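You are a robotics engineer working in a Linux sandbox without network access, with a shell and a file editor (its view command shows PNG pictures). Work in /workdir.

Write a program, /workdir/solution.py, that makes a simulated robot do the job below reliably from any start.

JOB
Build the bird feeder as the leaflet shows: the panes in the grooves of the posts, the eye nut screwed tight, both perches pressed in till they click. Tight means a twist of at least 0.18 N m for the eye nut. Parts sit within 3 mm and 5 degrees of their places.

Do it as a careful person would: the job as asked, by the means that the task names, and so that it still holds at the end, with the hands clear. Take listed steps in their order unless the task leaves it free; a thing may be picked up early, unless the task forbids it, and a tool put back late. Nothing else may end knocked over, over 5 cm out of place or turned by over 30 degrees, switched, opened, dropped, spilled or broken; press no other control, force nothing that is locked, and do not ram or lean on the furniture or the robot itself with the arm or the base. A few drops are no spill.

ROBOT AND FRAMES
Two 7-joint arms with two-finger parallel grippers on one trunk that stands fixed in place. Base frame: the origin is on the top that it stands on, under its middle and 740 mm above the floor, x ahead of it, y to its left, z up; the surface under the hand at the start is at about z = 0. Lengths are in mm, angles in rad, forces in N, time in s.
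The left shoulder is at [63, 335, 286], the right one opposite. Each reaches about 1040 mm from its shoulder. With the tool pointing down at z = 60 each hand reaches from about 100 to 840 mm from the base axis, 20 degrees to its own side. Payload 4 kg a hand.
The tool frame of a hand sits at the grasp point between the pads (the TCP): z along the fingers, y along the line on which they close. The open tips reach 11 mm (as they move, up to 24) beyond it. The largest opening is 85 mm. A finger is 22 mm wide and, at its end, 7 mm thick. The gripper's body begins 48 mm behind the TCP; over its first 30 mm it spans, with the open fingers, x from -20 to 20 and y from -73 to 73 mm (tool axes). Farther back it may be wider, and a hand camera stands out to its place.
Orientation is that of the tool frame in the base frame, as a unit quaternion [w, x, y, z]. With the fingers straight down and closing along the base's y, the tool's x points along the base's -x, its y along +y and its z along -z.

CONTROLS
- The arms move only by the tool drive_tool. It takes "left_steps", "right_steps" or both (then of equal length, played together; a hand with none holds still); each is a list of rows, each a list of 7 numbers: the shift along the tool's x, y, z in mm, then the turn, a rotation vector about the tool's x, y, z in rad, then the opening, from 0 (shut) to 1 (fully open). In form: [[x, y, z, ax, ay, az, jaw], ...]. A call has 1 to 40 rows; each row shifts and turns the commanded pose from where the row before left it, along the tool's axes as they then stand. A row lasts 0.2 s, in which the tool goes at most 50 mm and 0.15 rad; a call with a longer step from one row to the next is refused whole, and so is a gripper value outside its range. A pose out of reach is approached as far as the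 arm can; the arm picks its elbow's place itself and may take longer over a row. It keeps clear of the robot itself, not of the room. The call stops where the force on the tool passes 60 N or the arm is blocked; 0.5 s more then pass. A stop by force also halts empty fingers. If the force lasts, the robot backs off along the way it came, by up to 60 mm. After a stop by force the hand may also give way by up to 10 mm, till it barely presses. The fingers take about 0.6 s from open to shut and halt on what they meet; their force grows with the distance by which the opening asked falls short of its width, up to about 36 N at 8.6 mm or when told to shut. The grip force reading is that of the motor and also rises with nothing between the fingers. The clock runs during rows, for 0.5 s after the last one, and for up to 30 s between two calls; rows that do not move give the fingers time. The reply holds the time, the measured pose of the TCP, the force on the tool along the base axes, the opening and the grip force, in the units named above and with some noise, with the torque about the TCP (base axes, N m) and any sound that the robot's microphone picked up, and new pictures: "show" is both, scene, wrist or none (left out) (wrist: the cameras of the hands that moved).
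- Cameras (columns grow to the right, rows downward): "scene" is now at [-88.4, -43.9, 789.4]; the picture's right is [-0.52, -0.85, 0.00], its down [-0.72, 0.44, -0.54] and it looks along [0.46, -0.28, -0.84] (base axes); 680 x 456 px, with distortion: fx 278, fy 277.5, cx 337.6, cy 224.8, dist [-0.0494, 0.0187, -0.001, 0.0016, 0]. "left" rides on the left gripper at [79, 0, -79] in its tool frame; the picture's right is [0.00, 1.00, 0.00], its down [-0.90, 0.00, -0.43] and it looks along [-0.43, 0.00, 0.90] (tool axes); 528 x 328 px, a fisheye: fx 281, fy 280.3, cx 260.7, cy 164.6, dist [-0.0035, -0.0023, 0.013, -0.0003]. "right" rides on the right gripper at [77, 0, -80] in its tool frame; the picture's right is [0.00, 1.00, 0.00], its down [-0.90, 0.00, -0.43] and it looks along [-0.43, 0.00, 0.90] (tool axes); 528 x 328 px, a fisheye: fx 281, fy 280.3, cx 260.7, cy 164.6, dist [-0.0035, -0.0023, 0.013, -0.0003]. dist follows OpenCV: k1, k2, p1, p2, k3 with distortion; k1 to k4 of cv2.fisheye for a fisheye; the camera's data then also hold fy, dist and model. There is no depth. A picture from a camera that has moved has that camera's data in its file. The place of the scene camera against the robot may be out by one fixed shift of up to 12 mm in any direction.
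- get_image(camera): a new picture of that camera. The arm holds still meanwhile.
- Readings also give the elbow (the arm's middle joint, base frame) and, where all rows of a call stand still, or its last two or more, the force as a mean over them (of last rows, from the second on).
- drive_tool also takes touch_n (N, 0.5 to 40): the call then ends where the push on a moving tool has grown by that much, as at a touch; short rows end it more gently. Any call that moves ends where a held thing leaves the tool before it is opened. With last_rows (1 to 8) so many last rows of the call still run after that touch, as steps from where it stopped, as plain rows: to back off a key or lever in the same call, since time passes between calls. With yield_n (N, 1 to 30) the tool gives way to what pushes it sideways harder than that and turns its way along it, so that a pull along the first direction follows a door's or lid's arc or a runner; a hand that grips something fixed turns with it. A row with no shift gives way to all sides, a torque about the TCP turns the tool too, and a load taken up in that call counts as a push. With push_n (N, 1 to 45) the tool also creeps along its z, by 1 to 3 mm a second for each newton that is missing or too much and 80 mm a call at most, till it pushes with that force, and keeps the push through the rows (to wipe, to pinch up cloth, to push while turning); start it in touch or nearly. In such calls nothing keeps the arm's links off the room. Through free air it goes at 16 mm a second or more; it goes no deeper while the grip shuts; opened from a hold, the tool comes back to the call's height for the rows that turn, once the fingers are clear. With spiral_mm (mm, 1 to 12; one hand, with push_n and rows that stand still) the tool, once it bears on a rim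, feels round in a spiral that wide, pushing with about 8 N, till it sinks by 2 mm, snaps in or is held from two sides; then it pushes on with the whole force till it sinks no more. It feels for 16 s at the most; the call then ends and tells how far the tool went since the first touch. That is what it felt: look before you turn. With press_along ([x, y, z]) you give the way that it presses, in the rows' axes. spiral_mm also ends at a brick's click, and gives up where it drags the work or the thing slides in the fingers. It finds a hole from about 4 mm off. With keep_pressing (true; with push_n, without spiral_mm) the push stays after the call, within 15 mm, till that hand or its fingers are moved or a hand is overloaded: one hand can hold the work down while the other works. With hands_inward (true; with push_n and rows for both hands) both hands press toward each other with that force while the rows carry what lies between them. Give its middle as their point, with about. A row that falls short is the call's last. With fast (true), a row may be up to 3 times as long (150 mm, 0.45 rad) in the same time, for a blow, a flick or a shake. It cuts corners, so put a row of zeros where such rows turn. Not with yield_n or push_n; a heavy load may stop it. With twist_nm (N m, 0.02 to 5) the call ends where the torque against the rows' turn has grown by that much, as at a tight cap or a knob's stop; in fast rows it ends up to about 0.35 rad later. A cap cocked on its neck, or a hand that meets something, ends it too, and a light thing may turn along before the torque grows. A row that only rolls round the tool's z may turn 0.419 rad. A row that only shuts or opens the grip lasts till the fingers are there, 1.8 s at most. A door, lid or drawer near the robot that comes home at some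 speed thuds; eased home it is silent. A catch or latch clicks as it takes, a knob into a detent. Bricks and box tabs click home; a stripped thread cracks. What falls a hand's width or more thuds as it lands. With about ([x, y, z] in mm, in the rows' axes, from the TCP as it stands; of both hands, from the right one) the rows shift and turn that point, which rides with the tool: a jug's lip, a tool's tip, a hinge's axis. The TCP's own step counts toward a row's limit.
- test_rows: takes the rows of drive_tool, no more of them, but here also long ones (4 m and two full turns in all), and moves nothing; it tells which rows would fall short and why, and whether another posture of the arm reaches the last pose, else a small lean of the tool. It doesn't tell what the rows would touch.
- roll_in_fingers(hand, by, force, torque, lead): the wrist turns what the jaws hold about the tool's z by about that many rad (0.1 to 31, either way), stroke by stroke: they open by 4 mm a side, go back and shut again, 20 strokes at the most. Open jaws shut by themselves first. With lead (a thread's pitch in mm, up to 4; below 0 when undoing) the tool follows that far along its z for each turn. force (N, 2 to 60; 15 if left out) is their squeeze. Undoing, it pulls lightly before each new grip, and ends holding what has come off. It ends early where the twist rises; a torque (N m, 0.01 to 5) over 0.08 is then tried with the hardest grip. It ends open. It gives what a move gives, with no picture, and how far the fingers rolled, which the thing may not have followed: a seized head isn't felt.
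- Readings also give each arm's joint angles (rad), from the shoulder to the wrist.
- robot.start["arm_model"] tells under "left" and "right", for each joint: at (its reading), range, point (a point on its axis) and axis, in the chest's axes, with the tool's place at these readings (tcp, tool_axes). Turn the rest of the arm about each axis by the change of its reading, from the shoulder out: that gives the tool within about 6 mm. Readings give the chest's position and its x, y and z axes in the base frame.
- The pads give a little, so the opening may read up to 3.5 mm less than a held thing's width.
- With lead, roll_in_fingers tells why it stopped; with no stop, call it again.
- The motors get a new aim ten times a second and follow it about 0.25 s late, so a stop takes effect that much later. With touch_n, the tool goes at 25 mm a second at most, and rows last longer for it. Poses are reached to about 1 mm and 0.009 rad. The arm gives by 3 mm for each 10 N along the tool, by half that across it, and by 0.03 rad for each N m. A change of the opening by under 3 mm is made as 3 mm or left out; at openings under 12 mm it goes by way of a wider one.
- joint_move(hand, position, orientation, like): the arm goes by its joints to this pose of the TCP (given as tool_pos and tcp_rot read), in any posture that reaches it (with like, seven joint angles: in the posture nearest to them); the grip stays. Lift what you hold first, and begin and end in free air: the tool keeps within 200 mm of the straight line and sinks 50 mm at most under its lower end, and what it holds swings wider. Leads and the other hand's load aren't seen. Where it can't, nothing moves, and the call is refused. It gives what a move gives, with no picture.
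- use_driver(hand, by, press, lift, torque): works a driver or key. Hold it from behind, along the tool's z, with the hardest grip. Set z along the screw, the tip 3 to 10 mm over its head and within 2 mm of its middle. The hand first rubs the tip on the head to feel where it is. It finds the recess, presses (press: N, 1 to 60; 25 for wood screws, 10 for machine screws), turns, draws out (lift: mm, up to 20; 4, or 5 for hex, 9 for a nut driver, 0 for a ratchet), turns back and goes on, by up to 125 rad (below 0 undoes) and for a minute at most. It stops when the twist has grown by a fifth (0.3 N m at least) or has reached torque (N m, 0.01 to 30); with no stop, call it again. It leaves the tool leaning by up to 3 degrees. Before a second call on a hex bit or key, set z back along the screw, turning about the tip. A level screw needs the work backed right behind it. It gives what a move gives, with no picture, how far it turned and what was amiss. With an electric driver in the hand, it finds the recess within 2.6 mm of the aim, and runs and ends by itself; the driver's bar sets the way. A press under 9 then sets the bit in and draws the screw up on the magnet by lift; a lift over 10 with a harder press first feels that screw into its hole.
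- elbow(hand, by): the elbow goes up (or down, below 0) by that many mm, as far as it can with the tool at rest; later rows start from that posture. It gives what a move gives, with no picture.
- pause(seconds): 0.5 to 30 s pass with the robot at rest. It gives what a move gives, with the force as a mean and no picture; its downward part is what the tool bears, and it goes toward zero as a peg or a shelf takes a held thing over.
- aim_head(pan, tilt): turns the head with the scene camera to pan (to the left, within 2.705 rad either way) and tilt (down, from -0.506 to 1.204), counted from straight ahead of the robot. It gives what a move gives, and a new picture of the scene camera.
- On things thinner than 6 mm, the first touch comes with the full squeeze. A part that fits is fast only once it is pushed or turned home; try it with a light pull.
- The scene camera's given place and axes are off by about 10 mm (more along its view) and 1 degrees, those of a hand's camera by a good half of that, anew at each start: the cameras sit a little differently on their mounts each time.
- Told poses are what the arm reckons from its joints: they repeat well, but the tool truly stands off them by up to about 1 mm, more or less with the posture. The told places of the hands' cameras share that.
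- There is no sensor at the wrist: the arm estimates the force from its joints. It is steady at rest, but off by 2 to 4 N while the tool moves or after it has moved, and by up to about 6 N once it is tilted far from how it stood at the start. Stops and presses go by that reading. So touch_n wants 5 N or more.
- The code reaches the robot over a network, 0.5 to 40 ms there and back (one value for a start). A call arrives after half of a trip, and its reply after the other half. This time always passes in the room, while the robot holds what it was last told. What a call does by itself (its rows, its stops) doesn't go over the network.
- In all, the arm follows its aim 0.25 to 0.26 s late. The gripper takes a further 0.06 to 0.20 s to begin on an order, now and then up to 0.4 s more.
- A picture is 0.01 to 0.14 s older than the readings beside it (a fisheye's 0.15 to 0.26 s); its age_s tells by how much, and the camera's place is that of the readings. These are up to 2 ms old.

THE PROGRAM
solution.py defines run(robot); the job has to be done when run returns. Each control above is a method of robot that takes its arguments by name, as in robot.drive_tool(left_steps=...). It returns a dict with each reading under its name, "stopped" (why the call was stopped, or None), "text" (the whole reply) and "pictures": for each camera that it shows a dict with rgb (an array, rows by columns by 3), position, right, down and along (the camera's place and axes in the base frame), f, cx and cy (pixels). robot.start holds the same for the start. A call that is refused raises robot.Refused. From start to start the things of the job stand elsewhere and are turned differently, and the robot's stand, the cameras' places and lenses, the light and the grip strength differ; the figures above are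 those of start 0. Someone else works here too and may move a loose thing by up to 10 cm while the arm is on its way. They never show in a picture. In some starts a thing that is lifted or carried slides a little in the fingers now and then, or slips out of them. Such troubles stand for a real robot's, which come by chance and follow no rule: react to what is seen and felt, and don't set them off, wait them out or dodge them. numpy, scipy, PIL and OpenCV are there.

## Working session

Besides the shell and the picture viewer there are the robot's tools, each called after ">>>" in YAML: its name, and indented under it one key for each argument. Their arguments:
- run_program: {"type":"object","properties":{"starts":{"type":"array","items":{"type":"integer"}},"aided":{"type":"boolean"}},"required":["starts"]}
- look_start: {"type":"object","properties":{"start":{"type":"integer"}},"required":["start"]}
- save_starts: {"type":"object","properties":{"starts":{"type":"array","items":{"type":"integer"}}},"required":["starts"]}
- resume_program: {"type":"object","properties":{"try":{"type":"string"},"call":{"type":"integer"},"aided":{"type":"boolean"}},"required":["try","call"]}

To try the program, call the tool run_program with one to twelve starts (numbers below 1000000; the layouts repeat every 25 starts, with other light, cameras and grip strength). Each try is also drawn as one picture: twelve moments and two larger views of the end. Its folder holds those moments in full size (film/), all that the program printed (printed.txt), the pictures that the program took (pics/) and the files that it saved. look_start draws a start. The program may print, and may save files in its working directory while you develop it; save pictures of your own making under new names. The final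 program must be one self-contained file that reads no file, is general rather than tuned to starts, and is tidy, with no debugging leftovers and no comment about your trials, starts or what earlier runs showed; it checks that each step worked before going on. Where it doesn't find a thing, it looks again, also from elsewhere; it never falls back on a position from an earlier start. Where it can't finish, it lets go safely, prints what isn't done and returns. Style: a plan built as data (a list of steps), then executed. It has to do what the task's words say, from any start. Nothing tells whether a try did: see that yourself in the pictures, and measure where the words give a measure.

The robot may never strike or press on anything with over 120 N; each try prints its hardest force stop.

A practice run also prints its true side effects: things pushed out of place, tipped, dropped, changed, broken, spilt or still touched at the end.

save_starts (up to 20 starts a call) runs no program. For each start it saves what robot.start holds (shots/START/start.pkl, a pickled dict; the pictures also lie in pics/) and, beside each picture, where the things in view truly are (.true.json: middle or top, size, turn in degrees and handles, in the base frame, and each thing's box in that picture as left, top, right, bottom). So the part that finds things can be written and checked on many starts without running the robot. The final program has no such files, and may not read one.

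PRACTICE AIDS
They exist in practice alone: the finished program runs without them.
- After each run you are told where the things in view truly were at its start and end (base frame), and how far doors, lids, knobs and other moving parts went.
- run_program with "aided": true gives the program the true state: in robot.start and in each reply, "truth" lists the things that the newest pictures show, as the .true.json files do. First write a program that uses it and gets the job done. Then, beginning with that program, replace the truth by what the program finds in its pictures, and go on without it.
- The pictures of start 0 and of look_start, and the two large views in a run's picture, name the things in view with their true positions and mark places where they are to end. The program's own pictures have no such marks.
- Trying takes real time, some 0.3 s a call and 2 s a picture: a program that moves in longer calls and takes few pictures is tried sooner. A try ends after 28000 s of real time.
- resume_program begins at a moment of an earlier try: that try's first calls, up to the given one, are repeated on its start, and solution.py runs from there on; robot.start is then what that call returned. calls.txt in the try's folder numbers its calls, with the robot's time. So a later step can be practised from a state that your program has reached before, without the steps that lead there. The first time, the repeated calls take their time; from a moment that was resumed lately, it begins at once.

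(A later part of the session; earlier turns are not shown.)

```bash
cd /workdir; ls; wc -l src/*; cat src/10_geometry.py src/20_parts.py
```

```text
ba0.py
ba1.py
build.py
c1.py
c2.py
c3.py
cal0.pkl
colours.pkl
delta0_L.npy
delta0_R.npy
dev.py
devstate.py
devtail.py
dims.py
drops.pkl
dropsim.py
e1.py
e2.py
e3.py
ed.py
geo.py
lay.py
lib0.py
m2.py
m3.py
mock.py
mont.py
mounts12.pkl
old
pics
runs
shots
solution.py
src
start0
t1.py
t10.py
t11.py
t12.py
t13.py
t2.py
t3.py
t4.py
t5.py
t6.py
t7.py
t8.py
t9.py
tr.py
v
vv.py
x1.py
x2.py
  225 src/10_geometry.py
  189 src/20_parts.py
   93 src/25_kinds.py
  280 src/30_vision.py
  155 src/35_search.py
  129 src/40_arm.py
  172 src/50_bench.py
  238 src/55_looking.py
  275 src/60_handling.py
  153 src/70_steps.py
   43 src/80_plan.py
 1952 total
"""Builds the bird feeder of the leaflet with the right arm, guided by its hand camera.

Lengths are in mm. A pose is a 4 x 4 matrix; angles given to helpers are in degrees.
"""
import itertools
from dataclasses import dataclass, replace

import cv2
import numpy as np
from scipy.optimize import least_squares
from scipy.spatial import ConvexHull, cKDTree
from scipy.spatial.transform import Rotation


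# ---------------------------------------------------------------- poses

def shift(x=0.0, y=0.0, z=0.0):
    pose = np.eye(4)
    pose[:3, 3] = x, y, z
    return pose


def turn(axis, degrees):
    pose = np.eye(4)
    pose[:3, :3] = Rotation.from_euler(axis, degrees, degrees=True).as_matrix()
    return pose


def twist(step):
    """The pose of a shift (mm) and a rotation vector (rad)."""
    pose = shift(*step[:3])
    pose[:3, :3] = cv2.Rodrigues(np.array(step[3:6], float))[0]
    return pose


def untwist(pose):
    return np.r_[pose[:3, 3], Rotation.from_matrix(pose[:3, :3]).as_rotvec()]


def inv(pose):
    out = np.eye(4)
    out[:3, :3] = pose[:3, :3].T
    out[:3, 3] = -pose[:3, 3] @ pose[:3, :3]
    return out


def apply(pose, points):
    return np.asarray(points, float) @ pose[:3, :3].T + pose[:3, 3]


def unit(vectors):
    return vectors / (np.linalg.norm(vectors, axis=-1, keepdims=True) + 1e-12)


def wrap(degrees, period=360.0):
    return (degrees + period / 2) % period - period / 2


def heading(vector):
    return np.degrees(np.arctan2(vector[1], vector[0]))


def angle_between(a, b):
    return np.degrees(np.arccos(np.clip(unit(a) @ unit(b), -1, 1)))


def blend(a, b, share):
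    """The pose part of the way from a to b: straight in place, even in turn."""
    pose = a @ twist(np.r_[0, 0, 0, share * untwist(inv(a) @ b)[3:]])
    pose[:3, 3] = a[:3, 3] + share * (b[:3, 3] - a[:3, 3])
    return pose


def raised(pose, by):
    return shift(z=by) @ pose


def levelled(pose):
    """The pose set flat on the table."""
    return shift(*pose[:2, 3]) @ turn("z", heading(pose[:3, 0]))


def some(rows, count):
    """So many of the rows, spread evenly."""
    return rows[np.unique(np.linspace(0, len(rows) - 1, count).astype(int))]


DOWN = turn("y", 180)
UP = np.array([0.0, 0.0, 1.0])
SIDES = (-1, 1)


# ---------------------------------------------------------------- shapes

def block(x, y, z):
    return np.array(list(itertools.product(x, y, z)), float)


def square(half, z):
    return np.array([(half, half, z), (-half, half, z), (-half, -half, z), (half, -half, z)], float)


def circle(radius, z, count=16):
    a = np.arange(count) * 2 * np.pi / count
    return np.c_[radius * np.cos(a), radius * np.sin(a), np.full(count, float(z))]


class Shape:
    """Convex solids, which hide and collide, and marks: points on lines that show in a picture.

    A mark with a radius lies on the middle line of a round bar and stands for one side of its outline.
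    The skin is points on the solids, the core is points inside them.
    """

    def __init__(self, colours=(), spacing=3.0):
        self.colours, self.spacing = colours, spacing
        self.solids, self.balls = [], []
        self.skin, self.core = np.zeros((0, 3)), np.zeros((0, 3))
        self.low, self.high = np.zeros(3), np.zeros(3)
        self.marks = np.zeros((0, 9))

    def solid(self, *corners, skin=7.0):
        corners = np.vstack(corners)
        hull = ConvexHull(corners)
        _, first = np.unique(hull.equations.round(4), axis=0, return_index=True)
        self.solids.append(hull.equations[first])
        middle = (corners.min(0) + corners.max(0)) / 2
        self.balls.append((middle, np.linalg.norm(corners - middle, axis=1).max()))
        points = []
        for a, b, c in corners[hull.simplices]:
            n = int(max(map(np.linalg.norm, (a - b, b - c, c - a))) / skin) + 1
            i, j = np.triu_indices(n + 1)
            points.append(a + np.outer(i, b - a) / n + np.outer(j - i, c - a) / n)
        points = np.vstack([corners] + points)
        _, first = np.unique(np.round(points / (0.8 * skin)), axis=0, return_index=True)
        self.skin = np.vstack([self.skin, corners, points[first]])
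        self.core = np.vstack([self.core, middle + 0.7 * (points[first] - middle)])
        self.low, self.high = self.skin.min(0), self.skin.max(0)
        return self

    def _mark(self, points, tangents, radii, taper=0.0):
        for side in SIDES if np.any(radii) else (0,):
            label = self.marks[-1, 8] + 1 if len(self.marks) else 0
            ones = np.ones((len(points), 1))
            rows = np.c_[points, ones * tangents, side * radii * ones[:, 0], ones * (taper, label)]
            self.marks = np.vstack([self.marks, rows])
        return self

    def line(self, a, b, radius=0.0, taper=0.0):
        a, b = np.array(a, float), np.array(b, float)
        length = np.linalg.norm(b - a)
        n = int(np.clip(length / self.spacing + 0.3, 1, 12 + length / (3 * self.spacing)))
        margin = min(0.5, 1.2 / length)
        shares = margin + (1 - 2 * margin) * (np.arange(n) + 0.5) / n
        return self._mark(a + np.outer(shares, b - a), unit(b - a), radius - taper * length * shares, taper)

    def loop(self, corners):
        for a, b in zip(corners, np.roll(corners, -1, axis=0)):
            self.line(a, b)
        return self

    def ring(self, radius, pose, thickness=0.0, count=24):
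        points = circle(radius, 0, count)
        return self._mark(apply(pose, points), unit(np.cross(UP, points)) @ pose[:3, :3].T, thickness)

    def prism(self, low, high):
        """A solid between two outlines, with all its edges marked."""
        self.solid(low, high).loop(low).loop(high)
        for a, b in zip(low, high):
            self.line(a, b)
        return self

    def box(self, x, y, z):
        corners = block(x, y, z)
        return self.prism(corners[[0, 2, 6, 4]], corners[[1, 3, 7, 5]])

    def add(self, other, pose):
        """Takes in a shape that stands at a pose in this one's frame."""
        self.colours = list({*self.colours, *other.colours})
        self.skin, self.core = np.vstack([self.skin, apply(pose, other.skin)]), np.vstack([self.core, apply(pose, other.core)])
        self.low, self.high = self.skin.min(0), self.skin.max(0)
        self.solids += [planes @ inv(pose) for planes in other.solids]
        self.balls += [(apply(pose, middle), radius) for middle, radius in other.balls]
        points, tangents, rest = np.split(other.marks, [3, 6], axis=1)
        labels = (0, 0, self.marks[:, 8].max(initial=-1) + 1)
        self.marks = np.vstack([self.marks, np.c_[apply(pose, points), tangents @ pose[:3, :3].T, rest + labels]])
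        return self

    def distance(self, points, within=40.0):
        """How far the nearest of the points is from the solids; it never tells too much."""
        best = within
        for planes, (middle, radius) in zip(self.solids, self.balls):
            near = points[np.sum((points - middle) ** 2, axis=1) < (radius + max(best, 0)) ** 2]
            if len(near):
                best = min(best, (near @ planes[:, :3].T + planes[:, 3]).max(1).min())
        return best

    def gap(self, other, pose, within=40.0):
        """The room between this shape and another one that stands at a pose in its frame."""
        for a, b, where in ((self, other, pose), (other, self, inv(pose))):
            points = apply(where, b.skin)
            points = points[np.all((points > a.low - abs(within)) & (points < a.high + abs(within)), axis=1)]
            if not len(points):
                break
            within = a.distance(points, within)
        return within

    def cast(self, eye, ways, grow=0.0):
        """How far rays from the eye go till they meet the solids, grown by so much, and the face that they meet."""
        depth, face = np.full(len(ways), np.inf), np.zeros(len(ways), int)
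        for number, (planes, (middle, radius)) in enumerate(zip(self.solids, self.balls)):
            along = ways @ (middle - eye)
            near = np.flatnonzero(np.sum((middle - eye) ** 2) - along ** 2 < (radius + 2 * abs(grow)) ** 2)
            if len(near):
                rate = ways[near] @ planes[:, :3].T
                rate[np.abs(rate) < 1e-9] = 1e-9
                cut = (grow - planes[:, :3] @ eye - planes[:, 3]) / rate
                entries = np.where(rate < 0, cut, 0)
                enter = entries.max(1)
                hit = (0 < enter) & (enter < np.where(rate > 0, cut, np.inf).min(1).clip(None, depth[near]))
                depth[near[hit]], face[near[hit]] = enter[hit], 100 * number + entries[hit].argmax(1)
        return depth, face

    def hides(self, eye, points, grow):
        return self.cast(eye, unit(points - eye), grow)[0] < np.linalg.norm(points - eye, axis=1)


# ---------------------------------------------------------------- the kit

DECK, RAIL_TOP, WALL_TOP, ROD_TOP, ROD_RADIUS = 18.0, 33.0, 30.0, 201.0, 3.0
SOCKET_AT, SOCKET_HALF = 46.0, 6.0
NOTCH_AT, NOTCH_HALF, NOTCH_FLOOR, RAIL_AT = 108.0, 5.3, 22.0, 70.0
POST_LENGTH, POST_HALF, TENON, TENON_HALF = 131.0, 8.95, 16.0, 5.7
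GROOVE_HALF, GROOVE_DEPTH, SILL = 2.0, 4.0, 12.0
PANE_HALF, PANE_HEIGHT, PANE_THICK, BEVEL = 40.5, 100.0, 3.0, 2.0
CONE_RADIUS, CONE_RIM, CONE_SKIRT, CONE_HEIGHT, NECK_RADIUS, BORE = 29.9, 3.0, 22.0, 40.0, 8.8, 4.2
ROOF_HALF, ROOF_RIM, ROOF_EAVE, RIM_OUT, RIM_IN = 82.0, 6.0, 12.0, 61.8, 57.5
KNOB_FOOT, KNOB_HALF, ROOF_HEIGHT = 46.0, 17.0, 68.0
NUT_RADIUS, NUT_BASE, NUT_NECK, EYE_AT, EYE_RADIUS, EYE_WIRE = 9.8, 8.2, 14.0, 25.1, 10.8, 2.6
PERCH_HALF, PERCH_RADIUS = 82.0, 5.0
BOARD_X, BOARD_Y, BOARD_TOP = 149.7, 134.6, 8.0
RACK_AT, RACK_HALF, RACK_LONG, RACK_TOP, RACK_PITCH = 105.0, 16.0, 119.8, 25.8, 65.0
SLOTS_NEAR, SLOTS_FAR, SLOTS_APART, SLOT_HALF, BAR_HALF, BAR_OUT, BAR_TOP = -100.0, 0.0, 62.0, 2.2, 35.0, 10.1, 23.8

# A colour is red and blue against green, as logarithms counted from those of the table, and their scatter.
TABLE_WOOD, RED_WOOD, PALE_WOOD = (0.0, 0.0, 0.04), (0.155, 0.09, 0.075), (-0.14, 0.11, 0.05)
CREAM, GREEN, BRASS = (-0.27, 0.33, 0.04), (-0.71, 0.16, 0.12), (-0.09, -0.26, 0.12)
GLASS, GLASS_OVER_WOOD = (-0.38, 0.37, 0.1), (-0.09, 0.26, 0.06)


def floor_shape():
    """The rod stands on the origin; the rails run along x."""
    shape = Shape([RED_WOOD], 4.0)
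    inner, outer = NOTCH_AT - NOTCH_HALF, NOTCH_AT + NOTCH_HALF
    shape.solid(block((-75, 75), (-65, 65), (0, DECK)), skin=12)
    shape.solid(circle(ROD_RADIUS, DECK, 8), circle(ROD_RADIUS, ROD_TOP, 8), skin=4)
    shape.line((0, 0, ROD_TOP - 20), (0, 0, ROD_TOP - 2), ROD_RADIUS)
    for side in SIDES:
        y = (side * (RAIL_AT - 5), side * (RAIL_AT + 5))
        shape.solid(block((-122, 122), y, (0, NOTCH_FLOOR)))
        shape.solid(block((side * 75, side * 83), (-65, 65), (0, WALL_TOP)))
        for x in ((-122, -outer), (-inner, inner), (outer, 122)):
            shape.solid(block(x, y, (NOTCH_FLOOR - 1, RAIL_TOP)))
            shape.loop(block(x, y, (RAIL_TOP,))[[0, 1, 3, 2]])
        for x in (75, 83):
            shape.line((side * x, -62, WALL_TOP), (side * x, 62, WALL_TOP))
        for other in SIDES:
            shape.loop(square(SOCKET_HALF, DECK) + (side * SOCKET_AT, other * SOCKET_AT, 0))
    return shape


def post_shape():
    """The foot of the tenon is the origin; the grooves face +x and +y."""
    shape = Shape([RED_WOOD], 3.0)
    h, g, deep, sill = POST_HALF, GROOVE_HALF, POST_HALF - GROOVE_DEPTH, TENON + SILL
    shape.solid(square(h, TENON), square(h, POST_LENGTH)).solid(square(4, 0), square(TENON_HALF, 3), square(TENON_HALF, TENON + 1))
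    outline = [(-h, -h), (h, -h), (h, -g), (deep, -g), (deep, g), (h, g),
               (h, h), (g, h), (g, deep), (-g, deep), (-g, h), (-h, h)]
    shape.loop(np.array([(x, y, POST_LENGTH) for x, y in outline])).loop(square(h, TENON)).loop(square(TENON_HALF, 3))
    for x, y in outline:
        if h in (abs(x), abs(y)):
            shape.line((x, y, TENON if abs(x) == abs(y) else sill), (x, y, POST_LENGTH))
    return shape.line((h, -g, sill), (h, g, sill)).line((-g, h, sill), (g, h, sill))


def pane_shape():
    """The middle of the bevelled lower edge is the origin; y is across the glass."""
    shape = Shape([GLASS, GLASS_OVER_WOOD], 4.0)
    w, t = PANE_HALF, PANE_THICK / 2
    foot = block((BEVEL - w, w - BEVEL), (-0.5, 0.5), (0,))
    shape.solid(foot, block((-w, w), (-t, t), (BEVEL, PANE_HEIGHT))).loop(foot[[0, 1, 3, 2]])
    shape.loop(block((-w, w), (-t, t), (PANE_HEIGHT,))[[0, 1, 3, 2]])
    for x, y in itertools.product(SIDES, SIDES):
        shape.line((x * w, y * t, BEVEL), (x * w, y * t, PANE_HEIGHT))
    return shape


def cone_shape():
    shape = Shape([GREEN], 2.5)
    shape.solid(circle(CONE_RADIUS, 0), circle(CONE_RADIUS, CONE_RIM), circle(NECK_RADIUS, CONE_SKIRT))
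    shape.solid(circle(NECK_RADIUS, CONE_SKIRT - 1), circle(NECK_RADIUS, CONE_HEIGHT))
    shape.ring(CONE_RADIUS, shift(), count=48).ring(CONE_RADIUS, shift(z=CONE_RIM), count=48)
    shape.ring(NECK_RADIUS, shift(z=CONE_SKIRT)).ring(NECK_RADIUS - 0.5, shift(z=CONE_HEIGHT))
    shape.line((0, 0, CONE_RIM), (0, 0, CONE_SKIRT), CONE_RADIUS, (CONE_RADIUS - NECK_RADIUS) / (CONE_SKIRT - CONE_RIM))
    return shape.line((0, 0, CONE_SKIRT), (0, 0, CONE_HEIGHT), NECK_RADIUS).ring(BORE, shift(z=CONE_HEIGHT), count=16)


def roof_shape():
    """A rim under the eaves goes round the posts."""
    shape = Shape([GREEN], 5.0)
    under, eave, foot = square(ROOF_HALF, ROOF_RIM), square(ROOF_HALF, ROOF_EAVE), square(KNOB_HALF, KNOB_FOOT)
    shape.solid(under, eave, foot).solid(square(RIM_OUT, 0), square(RIM_OUT, ROOF_RIM + 1), skin=12)
    shape.loop(under).loop(eave).loop(square(RIM_OUT, 0)).loop(square(RIM_IN, 0))
    shape.prism(foot, square(KNOB_HALF, ROOF_HEIGHT - 2)).ring(3.4, shift(z=ROOF_HEIGHT), count=12)
    for a, b in zip(eave, foot):
        shape.line(a, b)
    return shape


def nut_shape():
    """The eye stands in the plane of x and z."""
    shape = Shape([BRASS], 2.0)
    shape.solid(circle(NUT_RADIUS, 0), circle(NUT_RADIUS, NUT_BASE), circle(6, NUT_NECK))
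    eye = shift(z=EYE_AT) @ turn("x", 90)
    middles = apply(eye, circle(EYE_RADIUS, 0, 8))
    for a, b in zip(middles, np.roll(middles, 1, axis=0)):
        bead = block((-1, 1), (-2.2, 2.2), (-1, 1))
        shape.solid(a + bead, b + bead)
    shape.ring(EYE_RADIUS, eye, EYE_WIRE, 32).ring(NUT_RADIUS, shift()).ring(NUT_RADIUS, shift(z=NUT_BASE))
    return shape.line((0, 0, 0), (0, 0, NUT_BASE), NUT_RADIUS)


def board_shape(*colours):
    corners = block((-BOARD_X, BOARD_X), (-BOARD_Y, BOARD_Y), (0, BOARD_TOP))
    return Shape(colours, 5.0).solid(corners, skin=18).loop(corners[[1, 3, 7, 5]])


def stand_on(shape, x, y, top):
    """Adds a block to a board, with the edges of its top marked."""
    corners = block(x, y, (BOARD_TOP - 1, top))
    return shape.solid(corners).loop(corners[[1, 3, 7, 5]])


def rack_holes():
    return [(RACK_AT, RACK_PITCH * k) for k in (-1.5, -0.5, 0.5, 1.5)]


def pane_slots():
    return list(itertools.product((SLOTS_NEAR, SLOTS_FAR), (-SLOTS_APART, SLOTS_APART)))


def rack_shape():
    """The board with the rack of posts and the slots for the panes."""
    shape = stand_on(board_shape(CREAM, PALE_WOOD), (RACK_AT - RACK_HALF, RACK_AT + RACK_HALF), (-RACK_LONG, RACK_LONG), RACK_TOP)
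    for x, y in rack_holes():
        shape.loop(square(SOCKET_HALF, RACK_TOP) + (x, y, 0))
    for (x, y), side in itertools.product(pane_slots(), SIDES):
        stand_on(shape, (x + side * SLOT_HALF, x + side * BAR_OUT), (y - BAR_HALF, y + BAR_HALF), BAR_TOP)
    return shape


def perch_shape():
    """It lies along x, about the origin."""
    shape = Shape([PALE_WOOD], 3.0)
    ends = [shift(x=side * PERCH_HALF) @ turn("y", 90) for side in SIDES]
    shape.solid(*(apply(end, circle(PERCH_RADIUS, 0, 12)) for end in ends), skin=5)
    for end in ends:
        shape.ring(PERCH_RADIUS, end, count=14)
    return shape.line((-PERCH_HALF, 0, 0), (PERCH_HALF, 0, 0), PERCH_RADIUS)


def fingertip(gap):
    """How far the tips reach beyond the grasp point at this opening."""
    return np.sqrt(57.2 ** 2 - (gap / 2 - 4.9) ** 2) - 32.4


def hand_shape(gap):
    """The gripper with its camera and the wrist, in the tool frame."""
    shape = Shape()
    half, tip = gap / 2, fingertip(gap)
    knuckle = (62 + 0.3 * gap - 0.0027 * gap ** 2, -64 - 0.27 * gap)
    for s in SIDES:
        shape.solid(block((-11, 11), (s * half, s * (half + 7)), (tip - 38, tip)), skin=4)
        shape.solid(block((-8, 8), (s * (half + 6), s * (half + 13.5)), (tip - 42, tip - 7)), skin=4)
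        heel = [(half + 1, tip - 39), (half + 27, tip - 42), (half + 32, tip - 47)]
        shape.solid([(x, s * y, z) for x in (-14, 14) for y, z in
                     heel + [knuckle, (knuckle[0] - 4, knuckle[1] - 7), (34, -93), (8, -76)]])
        shape.solid([(x, s * y, z) for x in (-20, 20) for y, z in
                     [(half + 1, tip - 41), (half + 15, tip - 43), (20, -80), (7, -76)]])
    shape.solid(block((-20, 20), (-25, 25), (-48,)), block((-20, 20), (-42, 42), (-80, -102)))
    shape.solid(circle(39, -100, 12), circle(47, -190, 12), circle(47, -340, 12), skin=11)
    shape.solid([(x, y, z) for y in (-16, 16) for x, z in ((68, -94), (90, -83), (99, -104), (77, -115))])
    shape.solid([(x, y, z) for y in (-7, 7) for x, z in ((36, -118), (36, -126), (72, -103), (74, -110))])
    shape.solid(block((35, 74), (-47, 47), (-140, -167)), skin=10)
    return shape.solid(block((-62, -36), (-20, 20), (-83, -118)), skin=10)


FLOOR, POST, PANE = floor_shape(), post_shape(), pane_shape()
CONE, ROOF, NUT, PERCH = cone_shape(), roof_shape(), nut_shape(), perch_shape()
RACK, BOARD = rack_shape(), board_shape(CREAM)

TABLE_EDGE = 725.0

# Room that is kept for the leaflet on its stand, and for the basket and the tray beside it.
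FURNITURE = Shape([CREAM, TABLE_WOOD]).solid(block((120, 185), (-540, 20), (0, 275)), block((358,), (-540, 20), (0,)), skin=25)
FURNITURE.solid(block((120, 415), (-845, -657), (0, 100)), skin=25).solid(block((130, 425), (250, 380), (0, 48)), skin=25)
HANDS = {}


def hand(gap):
    gap = int(np.clip(round(gap / 2) * 2, 0, 86))
    if gap not in HANDS:
        HANDS[gap] = hand_shape(gap)
    return HANDS[gap]
```

```bash
cd /workdir; cat src/25_kinds.py src/30_vision.py
```

```text
# ---------------------------------------------------------------- how each part is held and where it belongs

def spins(count, axis="z"):
    return [turn(axis, 360 * k / count) for k in range(count)]


def upended(height):
    return shift(z=height) @ turn("y", 180)


@dataclass(eq=False)
class Grip:
    pose: np.ndarray        # of the tool, on the part
    width: float            # between the pads
    opening: float          # of the fingers on their way in and out
    feel: bool = False      # the fingertips go down till they touch what the part lies on


def hold(place, yaw=0.0, lean=0.0, reach=0.0):
    """The tool's pose on a part. It leans towards its camera, and the place lies so far beyond the TCP."""
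    return shift(*place) @ turn("z", yaw) @ turn("y", -lean) @ DOWN @ shift(z=-reach)


def reach_for(width, depth, slant):
    """The reach at which slanting fingers end so far under a place."""
    slant = np.radians(slant)
    return fingertip(width) - (depth - 11 * abs(np.sin(slant))) / np.cos(slant)


def lying_grips(heights, yaws, leans, width, opening, depth, feel=False):
    """Grips for a part that lies on its side."""
    return [Grip(hold((0, 0, z), yaw, lean, reach_for(width, depth, 90 - abs(lean))), width, opening, feel)
            for lean in leans for z in heights for yaw in yaws]


@dataclass(eq=False)
class Kind:
    name: str
    shape: Shape
    turns: list             # turns that leave it as it was
    tells: tuple = (1, 1, 1)  # the axes about which a turn of it shows
    twins: list = ()        # turns that leave it nearly as it was
    lies: list = ()         # ways in which it can come to rest
    grips: list = ()        # the best first; a thing with none is not lifted
    spare_grips: list = ()  # these only serve to stand it up again
    seats: list = ()        # poses in the floor's frame
    seat_turns: list = ()   # if given, it is set in only in these of its turns
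    play: tuple = (2.5, 2.5, 2.5, 4, 4, 4)  # how far off a seat it may be, along and about its own axes
    entry: float = 0.0      # how far above its seat it begins to engage
    slides: float = 0.0     # from how far above its seat it slides home by itself
    slender: bool = False   # the hand's own camera does not show well enough how it is held


QUARTERS, UPRIGHT, PRONE = (180, 270, 0, 90), np.eye(4), turn("x", 90)
ROOF_AT, NUT_AT = 127.0, 197.0

FLOORS = Kind("floor", FLOOR, spins(2))
RACKS = Kind("board with the rack", RACK, spins(1), twins=spins(2)[1:])
BOARDS = Kind("plain board", BOARD, spins(2))
CONES = Kind(
    "seed cone", CONE, spins(24), tells=(1, 1, 0), lies=[UPRIGHT, turn("x", 118), turn("x", 118)],
    grips=[Grip(hold((0, 0, 39.5), lean=45, reach=12), 2 * NECK_RADIUS, 34)]
    + lying_grips([33], [0], (-70, -85, -100, 70, 85, 100), 2 * NECK_RADIUS, 30, 6),
    seats=[shift(z=DECK)], play=(2.5, 2.5, 2.5, 4, 4, 180), entry=ROD_TOP - DECK, slides=120)
POSTS = Kind(
    "post", POST, spins(1), twins=spins(4)[1:] + [upended(POST_LENGTH) @ spin for spin in spins(4)], lies=[PRONE],
    grips=[Grip(hold((0, 0, 123), yaw), 2 * POST_HALF, 34) for yaw in QUARTERS]
    + lying_grips((116, 96, 76), QUARTERS, (45, 60, -45, -60, 75, -75, 90), 2 * POST_HALF, 28, 6.5),
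    seats=[spin @ shift(-SOCKET_AT, -SOCKET_AT, DECK - TENON) for spin in spins(4)], entry=TENON, slender=True)
PANES = Kind(
    "pane", PANE, spins(2), twins=[upended(PANE_HEIGHT)], lies=[PRONE],
    grips=[Grip(hold((x, 0, 110)), PANE_THICK, 22) for x in (-22, 22)]
    + lying_grips((86, 66), [90], (60, -60, 75, -75, 45, -45, 90, -90), 2 * PANE_HALF, 85, 0.5, feel=True),
    seats=[spin @ shift(0, -SOCKET_AT, DECK + SILL) for spin in spins(4)], entry=POST_LENGTH - TENON - SILL,
    slides=65, slender=True)
ROOFS = Kind(
    "roof", ROOF, spins(4), lies=[UPRIGHT],
    grips=[Grip(hold((0, 0, 72)), 2 * KNOB_HALF, 52)],
    seats=[shift(z=ROOF_AT)], seat_turns=spins(2), entry=ROD_TOP - ROOF_AT)
NUTS = Kind(
    "eye nut", NUT, spins(2), lies=[UPRIGHT, turn("x", 105), turn("y", 82)],
    grips=[Grip(hold((0, 0, 40)), 2 * EYE_WIRE, 38)],
    spare_grips=lying_grips([EYE_AT], [0], (50, -50, 65, -65), 2 * EYE_WIRE, 20, 9)
    + lying_grips([EYE_AT], [90], (60, -60, 75, -75), 2 * (EYE_RADIUS + EYE_WIRE), 38, 2, feel=True),
    seats=[shift(z=NUT_AT) @ turn("z", 120)], seat_turns=spins(1), play=(2.5, 2.5, 5.5, 6, 6, 180), entry=ROD_TOP - NUT_AT)
PERCHES = Kind(
    "perch", PERCH, [a @ b for a in spins(2) for b in spins(24, "x")], tells=(0, 1, 1), lies=[UPRIGHT],
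    grips=[Grip(hold((x, 0, 0), lean=lean, reach=reach_for(2 * PERCH_RADIUS, depth, lean)), 2 * PERCH_RADIUS, 20)
           for lean in (0, 42, -42, 55, -55, 30, -30) for x in (0, 15, -15, 30, -30) for depth in (7, 3)],
    seats=[spin @ shift(NOTCH_AT, 0, NOTCH_FLOOR + PERCH_RADIUS) @ turn("z", 90) for spin in spins(2)],
    play=(1.8, 2.5, 2.5, 180, 4, 4), entry=11.0, slides=6.0)


# ---------------------------------------------------------------- pictures

def tones_of(rgb):
    return np.log((rgb[..., ::2] + 4.0) / (rgb[..., 1:2] + 4.0))


def likeness(tones, colours):
    """How likely these tones are on a thing of these colours."""
    return sum(np.exp(-0.5 * np.sum((tones - (red, blue)) ** 2, axis=-1) / scatter ** 2) / scatter ** 2
               for red, blue, scatter in colours)


def table_tone(pictures):
    """The tone of the wooden table in some pictures, which tells the camera's colour cast."""
    tones = np.vstack([tones_of(cv2.GaussianBlur(picture["rgb"], (0, 0), 1.5)[::3, ::3]).reshape(-1, 2)
                       for picture in pictures])
    tone = np.array([0.33, -0.52])
    for scatter in np.linspace(0.07, 0.03, 12):
        tone = np.average(tones, 0, likeness(tones, [(*tone, scatter)]) + 1e-12)
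    return tone


class View:
    """A picture of a hand's fisheye camera. The mount holds the error of the camera's told place."""

    def __init__(self, picture, tool, gap, mount, cast):
        self.rgb = np.asarray(picture["rgb"], np.float32)
        self.smooth = cv2.GaussianBlur(self.rgb, (0, 0), 0.6)
        self.tones = tones_of(cv2.GaussianBlur(self.rgb, (0, 0), 0.9)) - cast
        self.tones[self.smooth[..., :2].min(2) > 246] = CREAM[:2]   # only the boards are pale enough to burn out
        self.told = shift(*picture["position"])
        axes = np.array([picture[key] for key in ("right", "down", "along")]).T
        self.told[:3, :3] = Rotation.from_matrix(axes).as_matrix()
        self.focal = np.array([picture["f"], picture["fy"]])
        self.centre = np.array([picture["cx"], picture["cy"]])
        self.lens = np.array(picture["dist"])
        self.size = np.array(self.rgb.shape[1::-1])
        self.tool, self.gap, self.mount = tool, gap, mount

    @property
    def camera(self):
        return self.told @ twist(self.mount)

    def _spread(self, angle):
        k, a = self.lens, angle ** 2
        return 1 + a * (k[0] + a * (k[1] + a * (k[2] + a * k[3])))

    def project(self, points, camera=None):
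        local = apply(inv(self.camera if camera is None else camera), points)
        off = np.hypot(local[..., 0], local[..., 1]) + 1e-9
        angle = np.arctan2(off, local[..., 2])
        return local[..., :2] * (angle * self._spread(angle) / off)[..., None] * self.focal + self.centre

    def rays(self, pixels):
        flat = (np.asarray(pixels, float) - self.centre) / self.focal
        seen = np.linalg.norm(flat, axis=-1) + 1e-9
        angle = seen
        for _ in range(6):
            angle = seen / self._spread(angle)
        local = np.concatenate([flat * (np.sin(angle) / seen)[..., None], np.cos(angle)[..., None]], axis=-1)
        return local @ self.camera[:3, :3].T

    def inside(self, pixels, margin=4):
        return np.all((pixels > margin) & (pixels < self.size - 1 - margin), axis=-1)

    def hidden(self, points, others):
        eye = self.camera[:3, 3]
        out = np.zeros(len(points), bool)
        for shape, pose, grow in [(fingers(self.gap), self.tool, 1.0)] + [(*other, 0.5) for other in others]:
            back = inv(pose)
            out |= shape.hides(apply(back, eye), apply(back, points), grow)
        return out

    def compare(self, pixels, shape, others):
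        """For some pixels: how far off the known things are, which of their faces shows, and how much
        rather (0 to 1) the colour is that of the shape than theirs."""
        rays, eye = self.rays(pixels), self.camera[:3, 3]
        columns, rows = pixels.round().astype(int).T
        tones = self.tones[rows, columns]
        depth, face, its = np.full(len(rays), 1e4), np.full(len(rays), -1), likeness(tones, shape.colours)
        past_table = eye[0] - eye[2] * rays[:, 0] / rays[:, 2].clip(None, -1e-3) > TABLE_EDGE
        theirs = likeness(tones, [TABLE_WOOD]) + its * past_table
        for number, (other, pose) in enumerate([(fingers(self.gap), self.tool), *others]):
            far, faces = other.cast(apply(inv(pose), eye), rays @ pose[:3, :3])
            front = far < depth
            depth[front], face[front] = far[front], faces[front] + 10000 * number
            theirs[front] = likeness(tones[front], other.colours)
        return depth, face, its / (its + theirs + 3.0)

    def colouring(self, shape, pose, others):
        """How well the colours bear a shape out, at each point of its core that this picture shows."""
        points = apply(pose, some(shape.core, 150))
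        pixels = self.project(points)
        points, pixels = points[self.inside(pixels)], pixels[self.inside(pixels)]
        depth, _, colour = self.compare(pixels, shape, others)
        return colour[np.linalg.norm(points - self.camera[:3, 3], axis=1) < depth]

    def outline(self, shape, pose, others=()):
        """The marks of a shape that this picture shows: their places on it, pixels, normals and labels."""
        eye = apply(inv(pose), self.camera[:3, 3])
        points, tangents, radii, tapers, labels = np.split(shape.marks, [3, 6, 7, 8], axis=1)
        ahead = np.sum((eye - points) * tangents, axis=1, keepdims=True)
        sight = eye - points - ahead * tangents
        lean = (np.abs(radii) - tapers * ahead) / (np.linalg.norm(sight, axis=1, keepdims=True) + 1e-9)
        outward = np.sign(radii) * unit(np.cross(tangents, sight)) * np.sqrt((1 - lean ** 2).clip(0)) + unit(sight) * lean
        points, tangents = points + np.abs(radii) * outward, unit(tangents - tapers * outward)
        pixels = self.project(apply(pose, points))
        run = self.project(apply(pose, points + 0.1 * tangents)) - pixels
        scale = 0.1 * self.focal[0] / np.linalg.norm(points - eye, axis=1)
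        keep = self.inside(pixels) & (np.linalg.norm(run, axis=1) > 0.12 * scale) & (np.abs(lean[:, 0]) < 1)
        keep[keep] = ~shape.hides(eye, points[keep], -0.12)
        keep[keep] = ~self.hidden(apply(pose, points[keep]), others)
        return points[keep], pixels[keep], unit(run[keep])[:, ::-1] * (1, -1), labels[keep, 0]

    def slopes(self, pixels, normals, reach):
        """How fast the colour changes along the normals, at half-pixel steps: the steps, slopes and their peaks."""
        steps = np.arange(-reach - 1.0, reach + 1.01, 0.5)
        line = pixels[:, None] + steps[:, None] * normals[:, None]
        sideways = normals[:, None, ::-1] * (1, -1)
        colours = sum(cv2.remap(self.smooth, (line + side * sideways).astype(np.float32), None, cv2.INTER_CUBIC,
                                borderMode=cv2.BORDER_REPLICATE) for side in (-1, 0, 1)) / 3
        slope = np.linalg.norm(colours[:, 2:] - colours[:, :-2], axis=2)
        return steps[2:-2], slope, (slope[:, 1:-1] >= slope[:, :-2]) & (slope[:, 1:-1] > slope[:, 2:])

    def edges(self, pixels, normals, reach):
        """How far along its normal the likeliest edge lies from each pixel, and how clear it is (0 to 1)."""
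        steps, slope, peaks = self.slopes(pixels, normals, reach)
        merit = np.sqrt(slope[:, 1:-1]) * peaks * np.exp(-0.5 * (steps / (0.7 * reach)) ** 2)
        rows, best = np.arange(len(pixels)), merit.argmax(1)
        a, b, c = (slope[rows, best + k] for k in range(3))
        offset = steps[best] + 0.25 * ((c - a) / np.maximum(2 * b - a - c, 1e-6)).clip(-1, 1)
        return offset, clearness(b) * (merit.max(1) > 0)


def clearness(slope):
    return ((slope - 3.0) / 12.0).clip(0, 1)


FINGERS = {}


def fingers(gap):
    """The part of the hand that its own camera sees."""
    whole = hand(gap)
    if whole not in FINGERS:
        FINGERS[whole] = Shape()
        FINGERS[whole].solids, FINGERS[whole].balls = whole.solids[:9], whole.balls[:9]
    return FINGERS[whole]


def crowding(pixels, normals, labels):
    """For each mark, the distance across to the nearest other line that runs beside it."""
    room = np.full(len(pixels), 9.0)
    i, j = cKDTree(pixels).query_pairs(12.0, output_type="ndarray").T
    beside = (labels[i] != labels[j]) & (np.abs(np.sum(normals[i] * normals[j], axis=1)) > 0.95)
    i, j = i[beside], j[beside]
    across = np.abs(np.sum((pixels[i] - pixels[j]) * normals[i], axis=1))
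    apart = across > 0.15
    np.minimum.at(room, np.r_[i[apart], j[apart]], np.r_[across[apart], across[apart]])
    return room


def weights_of(pixels, normals, labels):
    """Marks count for less on a long line, and where another line runs close beside them."""
    apart = ((crowding(pixels, normals, labels) - 1.0) / 2.5).clip(0.3, 1)
    return apart * (1 + np.bincount(labels.astype(int))[labels.astype(int)] / 6.0) ** -0.5


def match(view, shape, pose, others, reach):
    """Pairs the marks of a shape with edges in a picture: points, edge pixels, normals, weights and hits."""
    points, pixels, normals, labels = view.outline(shape, pose, others)
    if not len(points):
        return points, pixels, normals, np.zeros(0), np.zeros(0)
    offset, clear = view.edges(pixels, normals, reach)
    return (points, pixels + offset[:, None] * normals, normals, clear * weights_of(pixels, normals, labels),
            (np.abs(offset) < 1.0) * (clear > 0.15))


SCATTER = np.random.default_rng(0).standard_normal((1500, 6)) * np.linspace(0, 1.3, 1500)[:, None] ** 0.3


def sweep(shape, pivot, rest, views, slack, others, reach=24):
    """The step about the pivot that lays the most marks on edges, found by trying many at once."""
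    rates, profiles = [], []
    for view in views:
        points, pixels, normals, labels = view.outline(shape, pivot @ rest, others)
        if len(points):
            moved = [view.project(apply(pivot @ twist(step) @ rest, points)) for step in np.diag(slack / 50)]
            rates.append(50 * np.sum((np.array(moved) - pixels) * normals, axis=2))
            _, slope, peaks = view.slopes(pixels, normals, reach)
            profiles.append(np.sqrt(slope[:, 1:-1].clip(4, 60) - 4) / 6 * peaks * weights_of(pixels, normals, labels)[:, None])
    if not rates:
        return np.zeros(6)
    rates, profiles = np.hstack(rates), np.vstack(profiles).astype(np.float32)
    rows = np.arange(len(profiles))
    best = np.zeros((1, 6))
    for spread, blur, keep in ((1.0, 3.0, 6), (0.3, 2.0, 3), (0.1, 1.4, 1)):
        soft = cv2.filter2D(profiles, -1, np.exp(-0.5 * (np.arange(-8, 9) / blur) ** 2)[None]).clip(None, profiles.max())
        soft -= soft.mean(1, keepdims=True)
        soft[:, [0, -1]] = 0
        trials = np.vstack([best, np.resize(best, SCATTER.shape) + spread * SCATTER])
        columns = (2 * (trials @ rates + reach)).round().clip(0, 4 * reach).astype(int)
        merit = soft[rows, columns].sum(1) - 0.15 * np.sum(trials ** 2, axis=1)
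        best = trials[np.argsort(-merit)[:keep]]
    return best[0] * slack


def solve(residuals, start, slack, softness):
    """Robust least squares about zero; slack is how far each unknown may be expected from it."""
    x = start.copy()
    for _ in range(3):
        r = residuals(x)
        steps = np.diag(slack.clip(None, 1.0) * 1e-3)
        jacobian = np.array([(residuals(x + step)[0] - r[0]) / step.sum() for step in steps]).T
        weight = r[1] ** 2 / (1 + (r[0] / softness) ** 2) / 0.4 ** 2
        normal = jacobian.T @ (jacobian * weight[:, None]) + np.diag(slack ** -2.0)
        x = x - np.linalg.solve(normal, jacobian.T @ (weight * r[0]) + x / slack ** 2)
    return x


def spread(slack):
    return np.r_[slack[:3], np.radians(slack[3:])] + 1e-4


def misses(pairs, pose, mount=None):
    """How far the marks of a shape at this pose lie from the edges that they were paired with, and their weights."""
    offs = [np.sum((view.project(apply(pose, points), None if mount is None else view.told @ twist(mount)) - edges)
                   * normals, axis=1) for view, points, edges, normals, _, _ in pairs]
    return np.concatenate(offs), np.concatenate([pair[4] for pair in pairs])


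def share_found(pairs):
    found = np.concatenate([pair[5] for pair in pairs])
    return found.sum() / max(len(found), 12)


def fit(shape, pose, views, slack, others=(), pivot=None):
    """Refines a pose on the edges in some pictures; returns it and the share of its marks that were found.

    The slack (mm, then degrees) holds along the axes of the pivot, a pose that is the shape's own if left out.
    """
    pivot = pose if pivot is None else pivot
    rest, slack = inv(pivot) @ pose, spread(slack)
    step = sweep(shape, pivot, rest, views, slack, others)
    for reach in (2.5, 1.5, 1.5):
        pairs = [(view, *match(view, shape, pivot @ twist(step) @ rest, others, reach)) for view in views]
        step = solve(lambda x: misses(pairs, pivot @ twist(x) @ rest), step, slack, 0.3 * reach)
    return pivot @ twist(step) @ rest, share_found(pairs)


def fit_mount(shape, pose, views, slack, others, seen):
    """As fit, but it also mends the mount that the views share, in place. Each view has seen the shape at some pose."""
    mount = views[0].mount
    seen = [fit(shape, where, [view], (2, 2, 3, 0.5, 0.5, 1), others)[0] for view, where in zip(views, seen)]
    step, slack = np.r_[np.zeros(6), mount], np.r_[spread(slack), 8, 8, 8, 0.012, 0.012, 0.012]
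    for reach, softness in ((1.5, 8.0), (3.0, 1.0), (2.0, 0.6), (1.5, 0.45)):
        pairs = [(view, *match(view, shape, where, others, reach)) for view, where in zip(views, seen)]
        step = solve(lambda x: misses(pairs, pose @ twist(x), x[6:]), step, slack, softness)
        mount[:] = step[6:]
        seen = [pose @ twist(step)] * len(views)
    return seen[0], share_found(pairs)


def colour_share(shape, pose, views, others):
    """About 1 where the colours show the shape, 0.5 where it is of a colour with what is behind it, 0 where not."""
    colours = np.concatenate([view.colouring(shape, pose, others) for view in views])
    return colours.sum() / max(len(colours), 5)


def support(shape, pose, views, others):
    """How much more of a shape's outline is seen than is missing."""
    total = 0.0
    for view in views:
        _, pixels, normals, labels = view.outline(shape, pose, others)
        if len(pixels):
            offset, clear = view.edges(pixels, normals, 1.5)
            total += np.sum((np.sqrt(clear) * np.exp(-offset ** 2) - 0.5) * weights_of(pixels, normals, labels))
    return total
```

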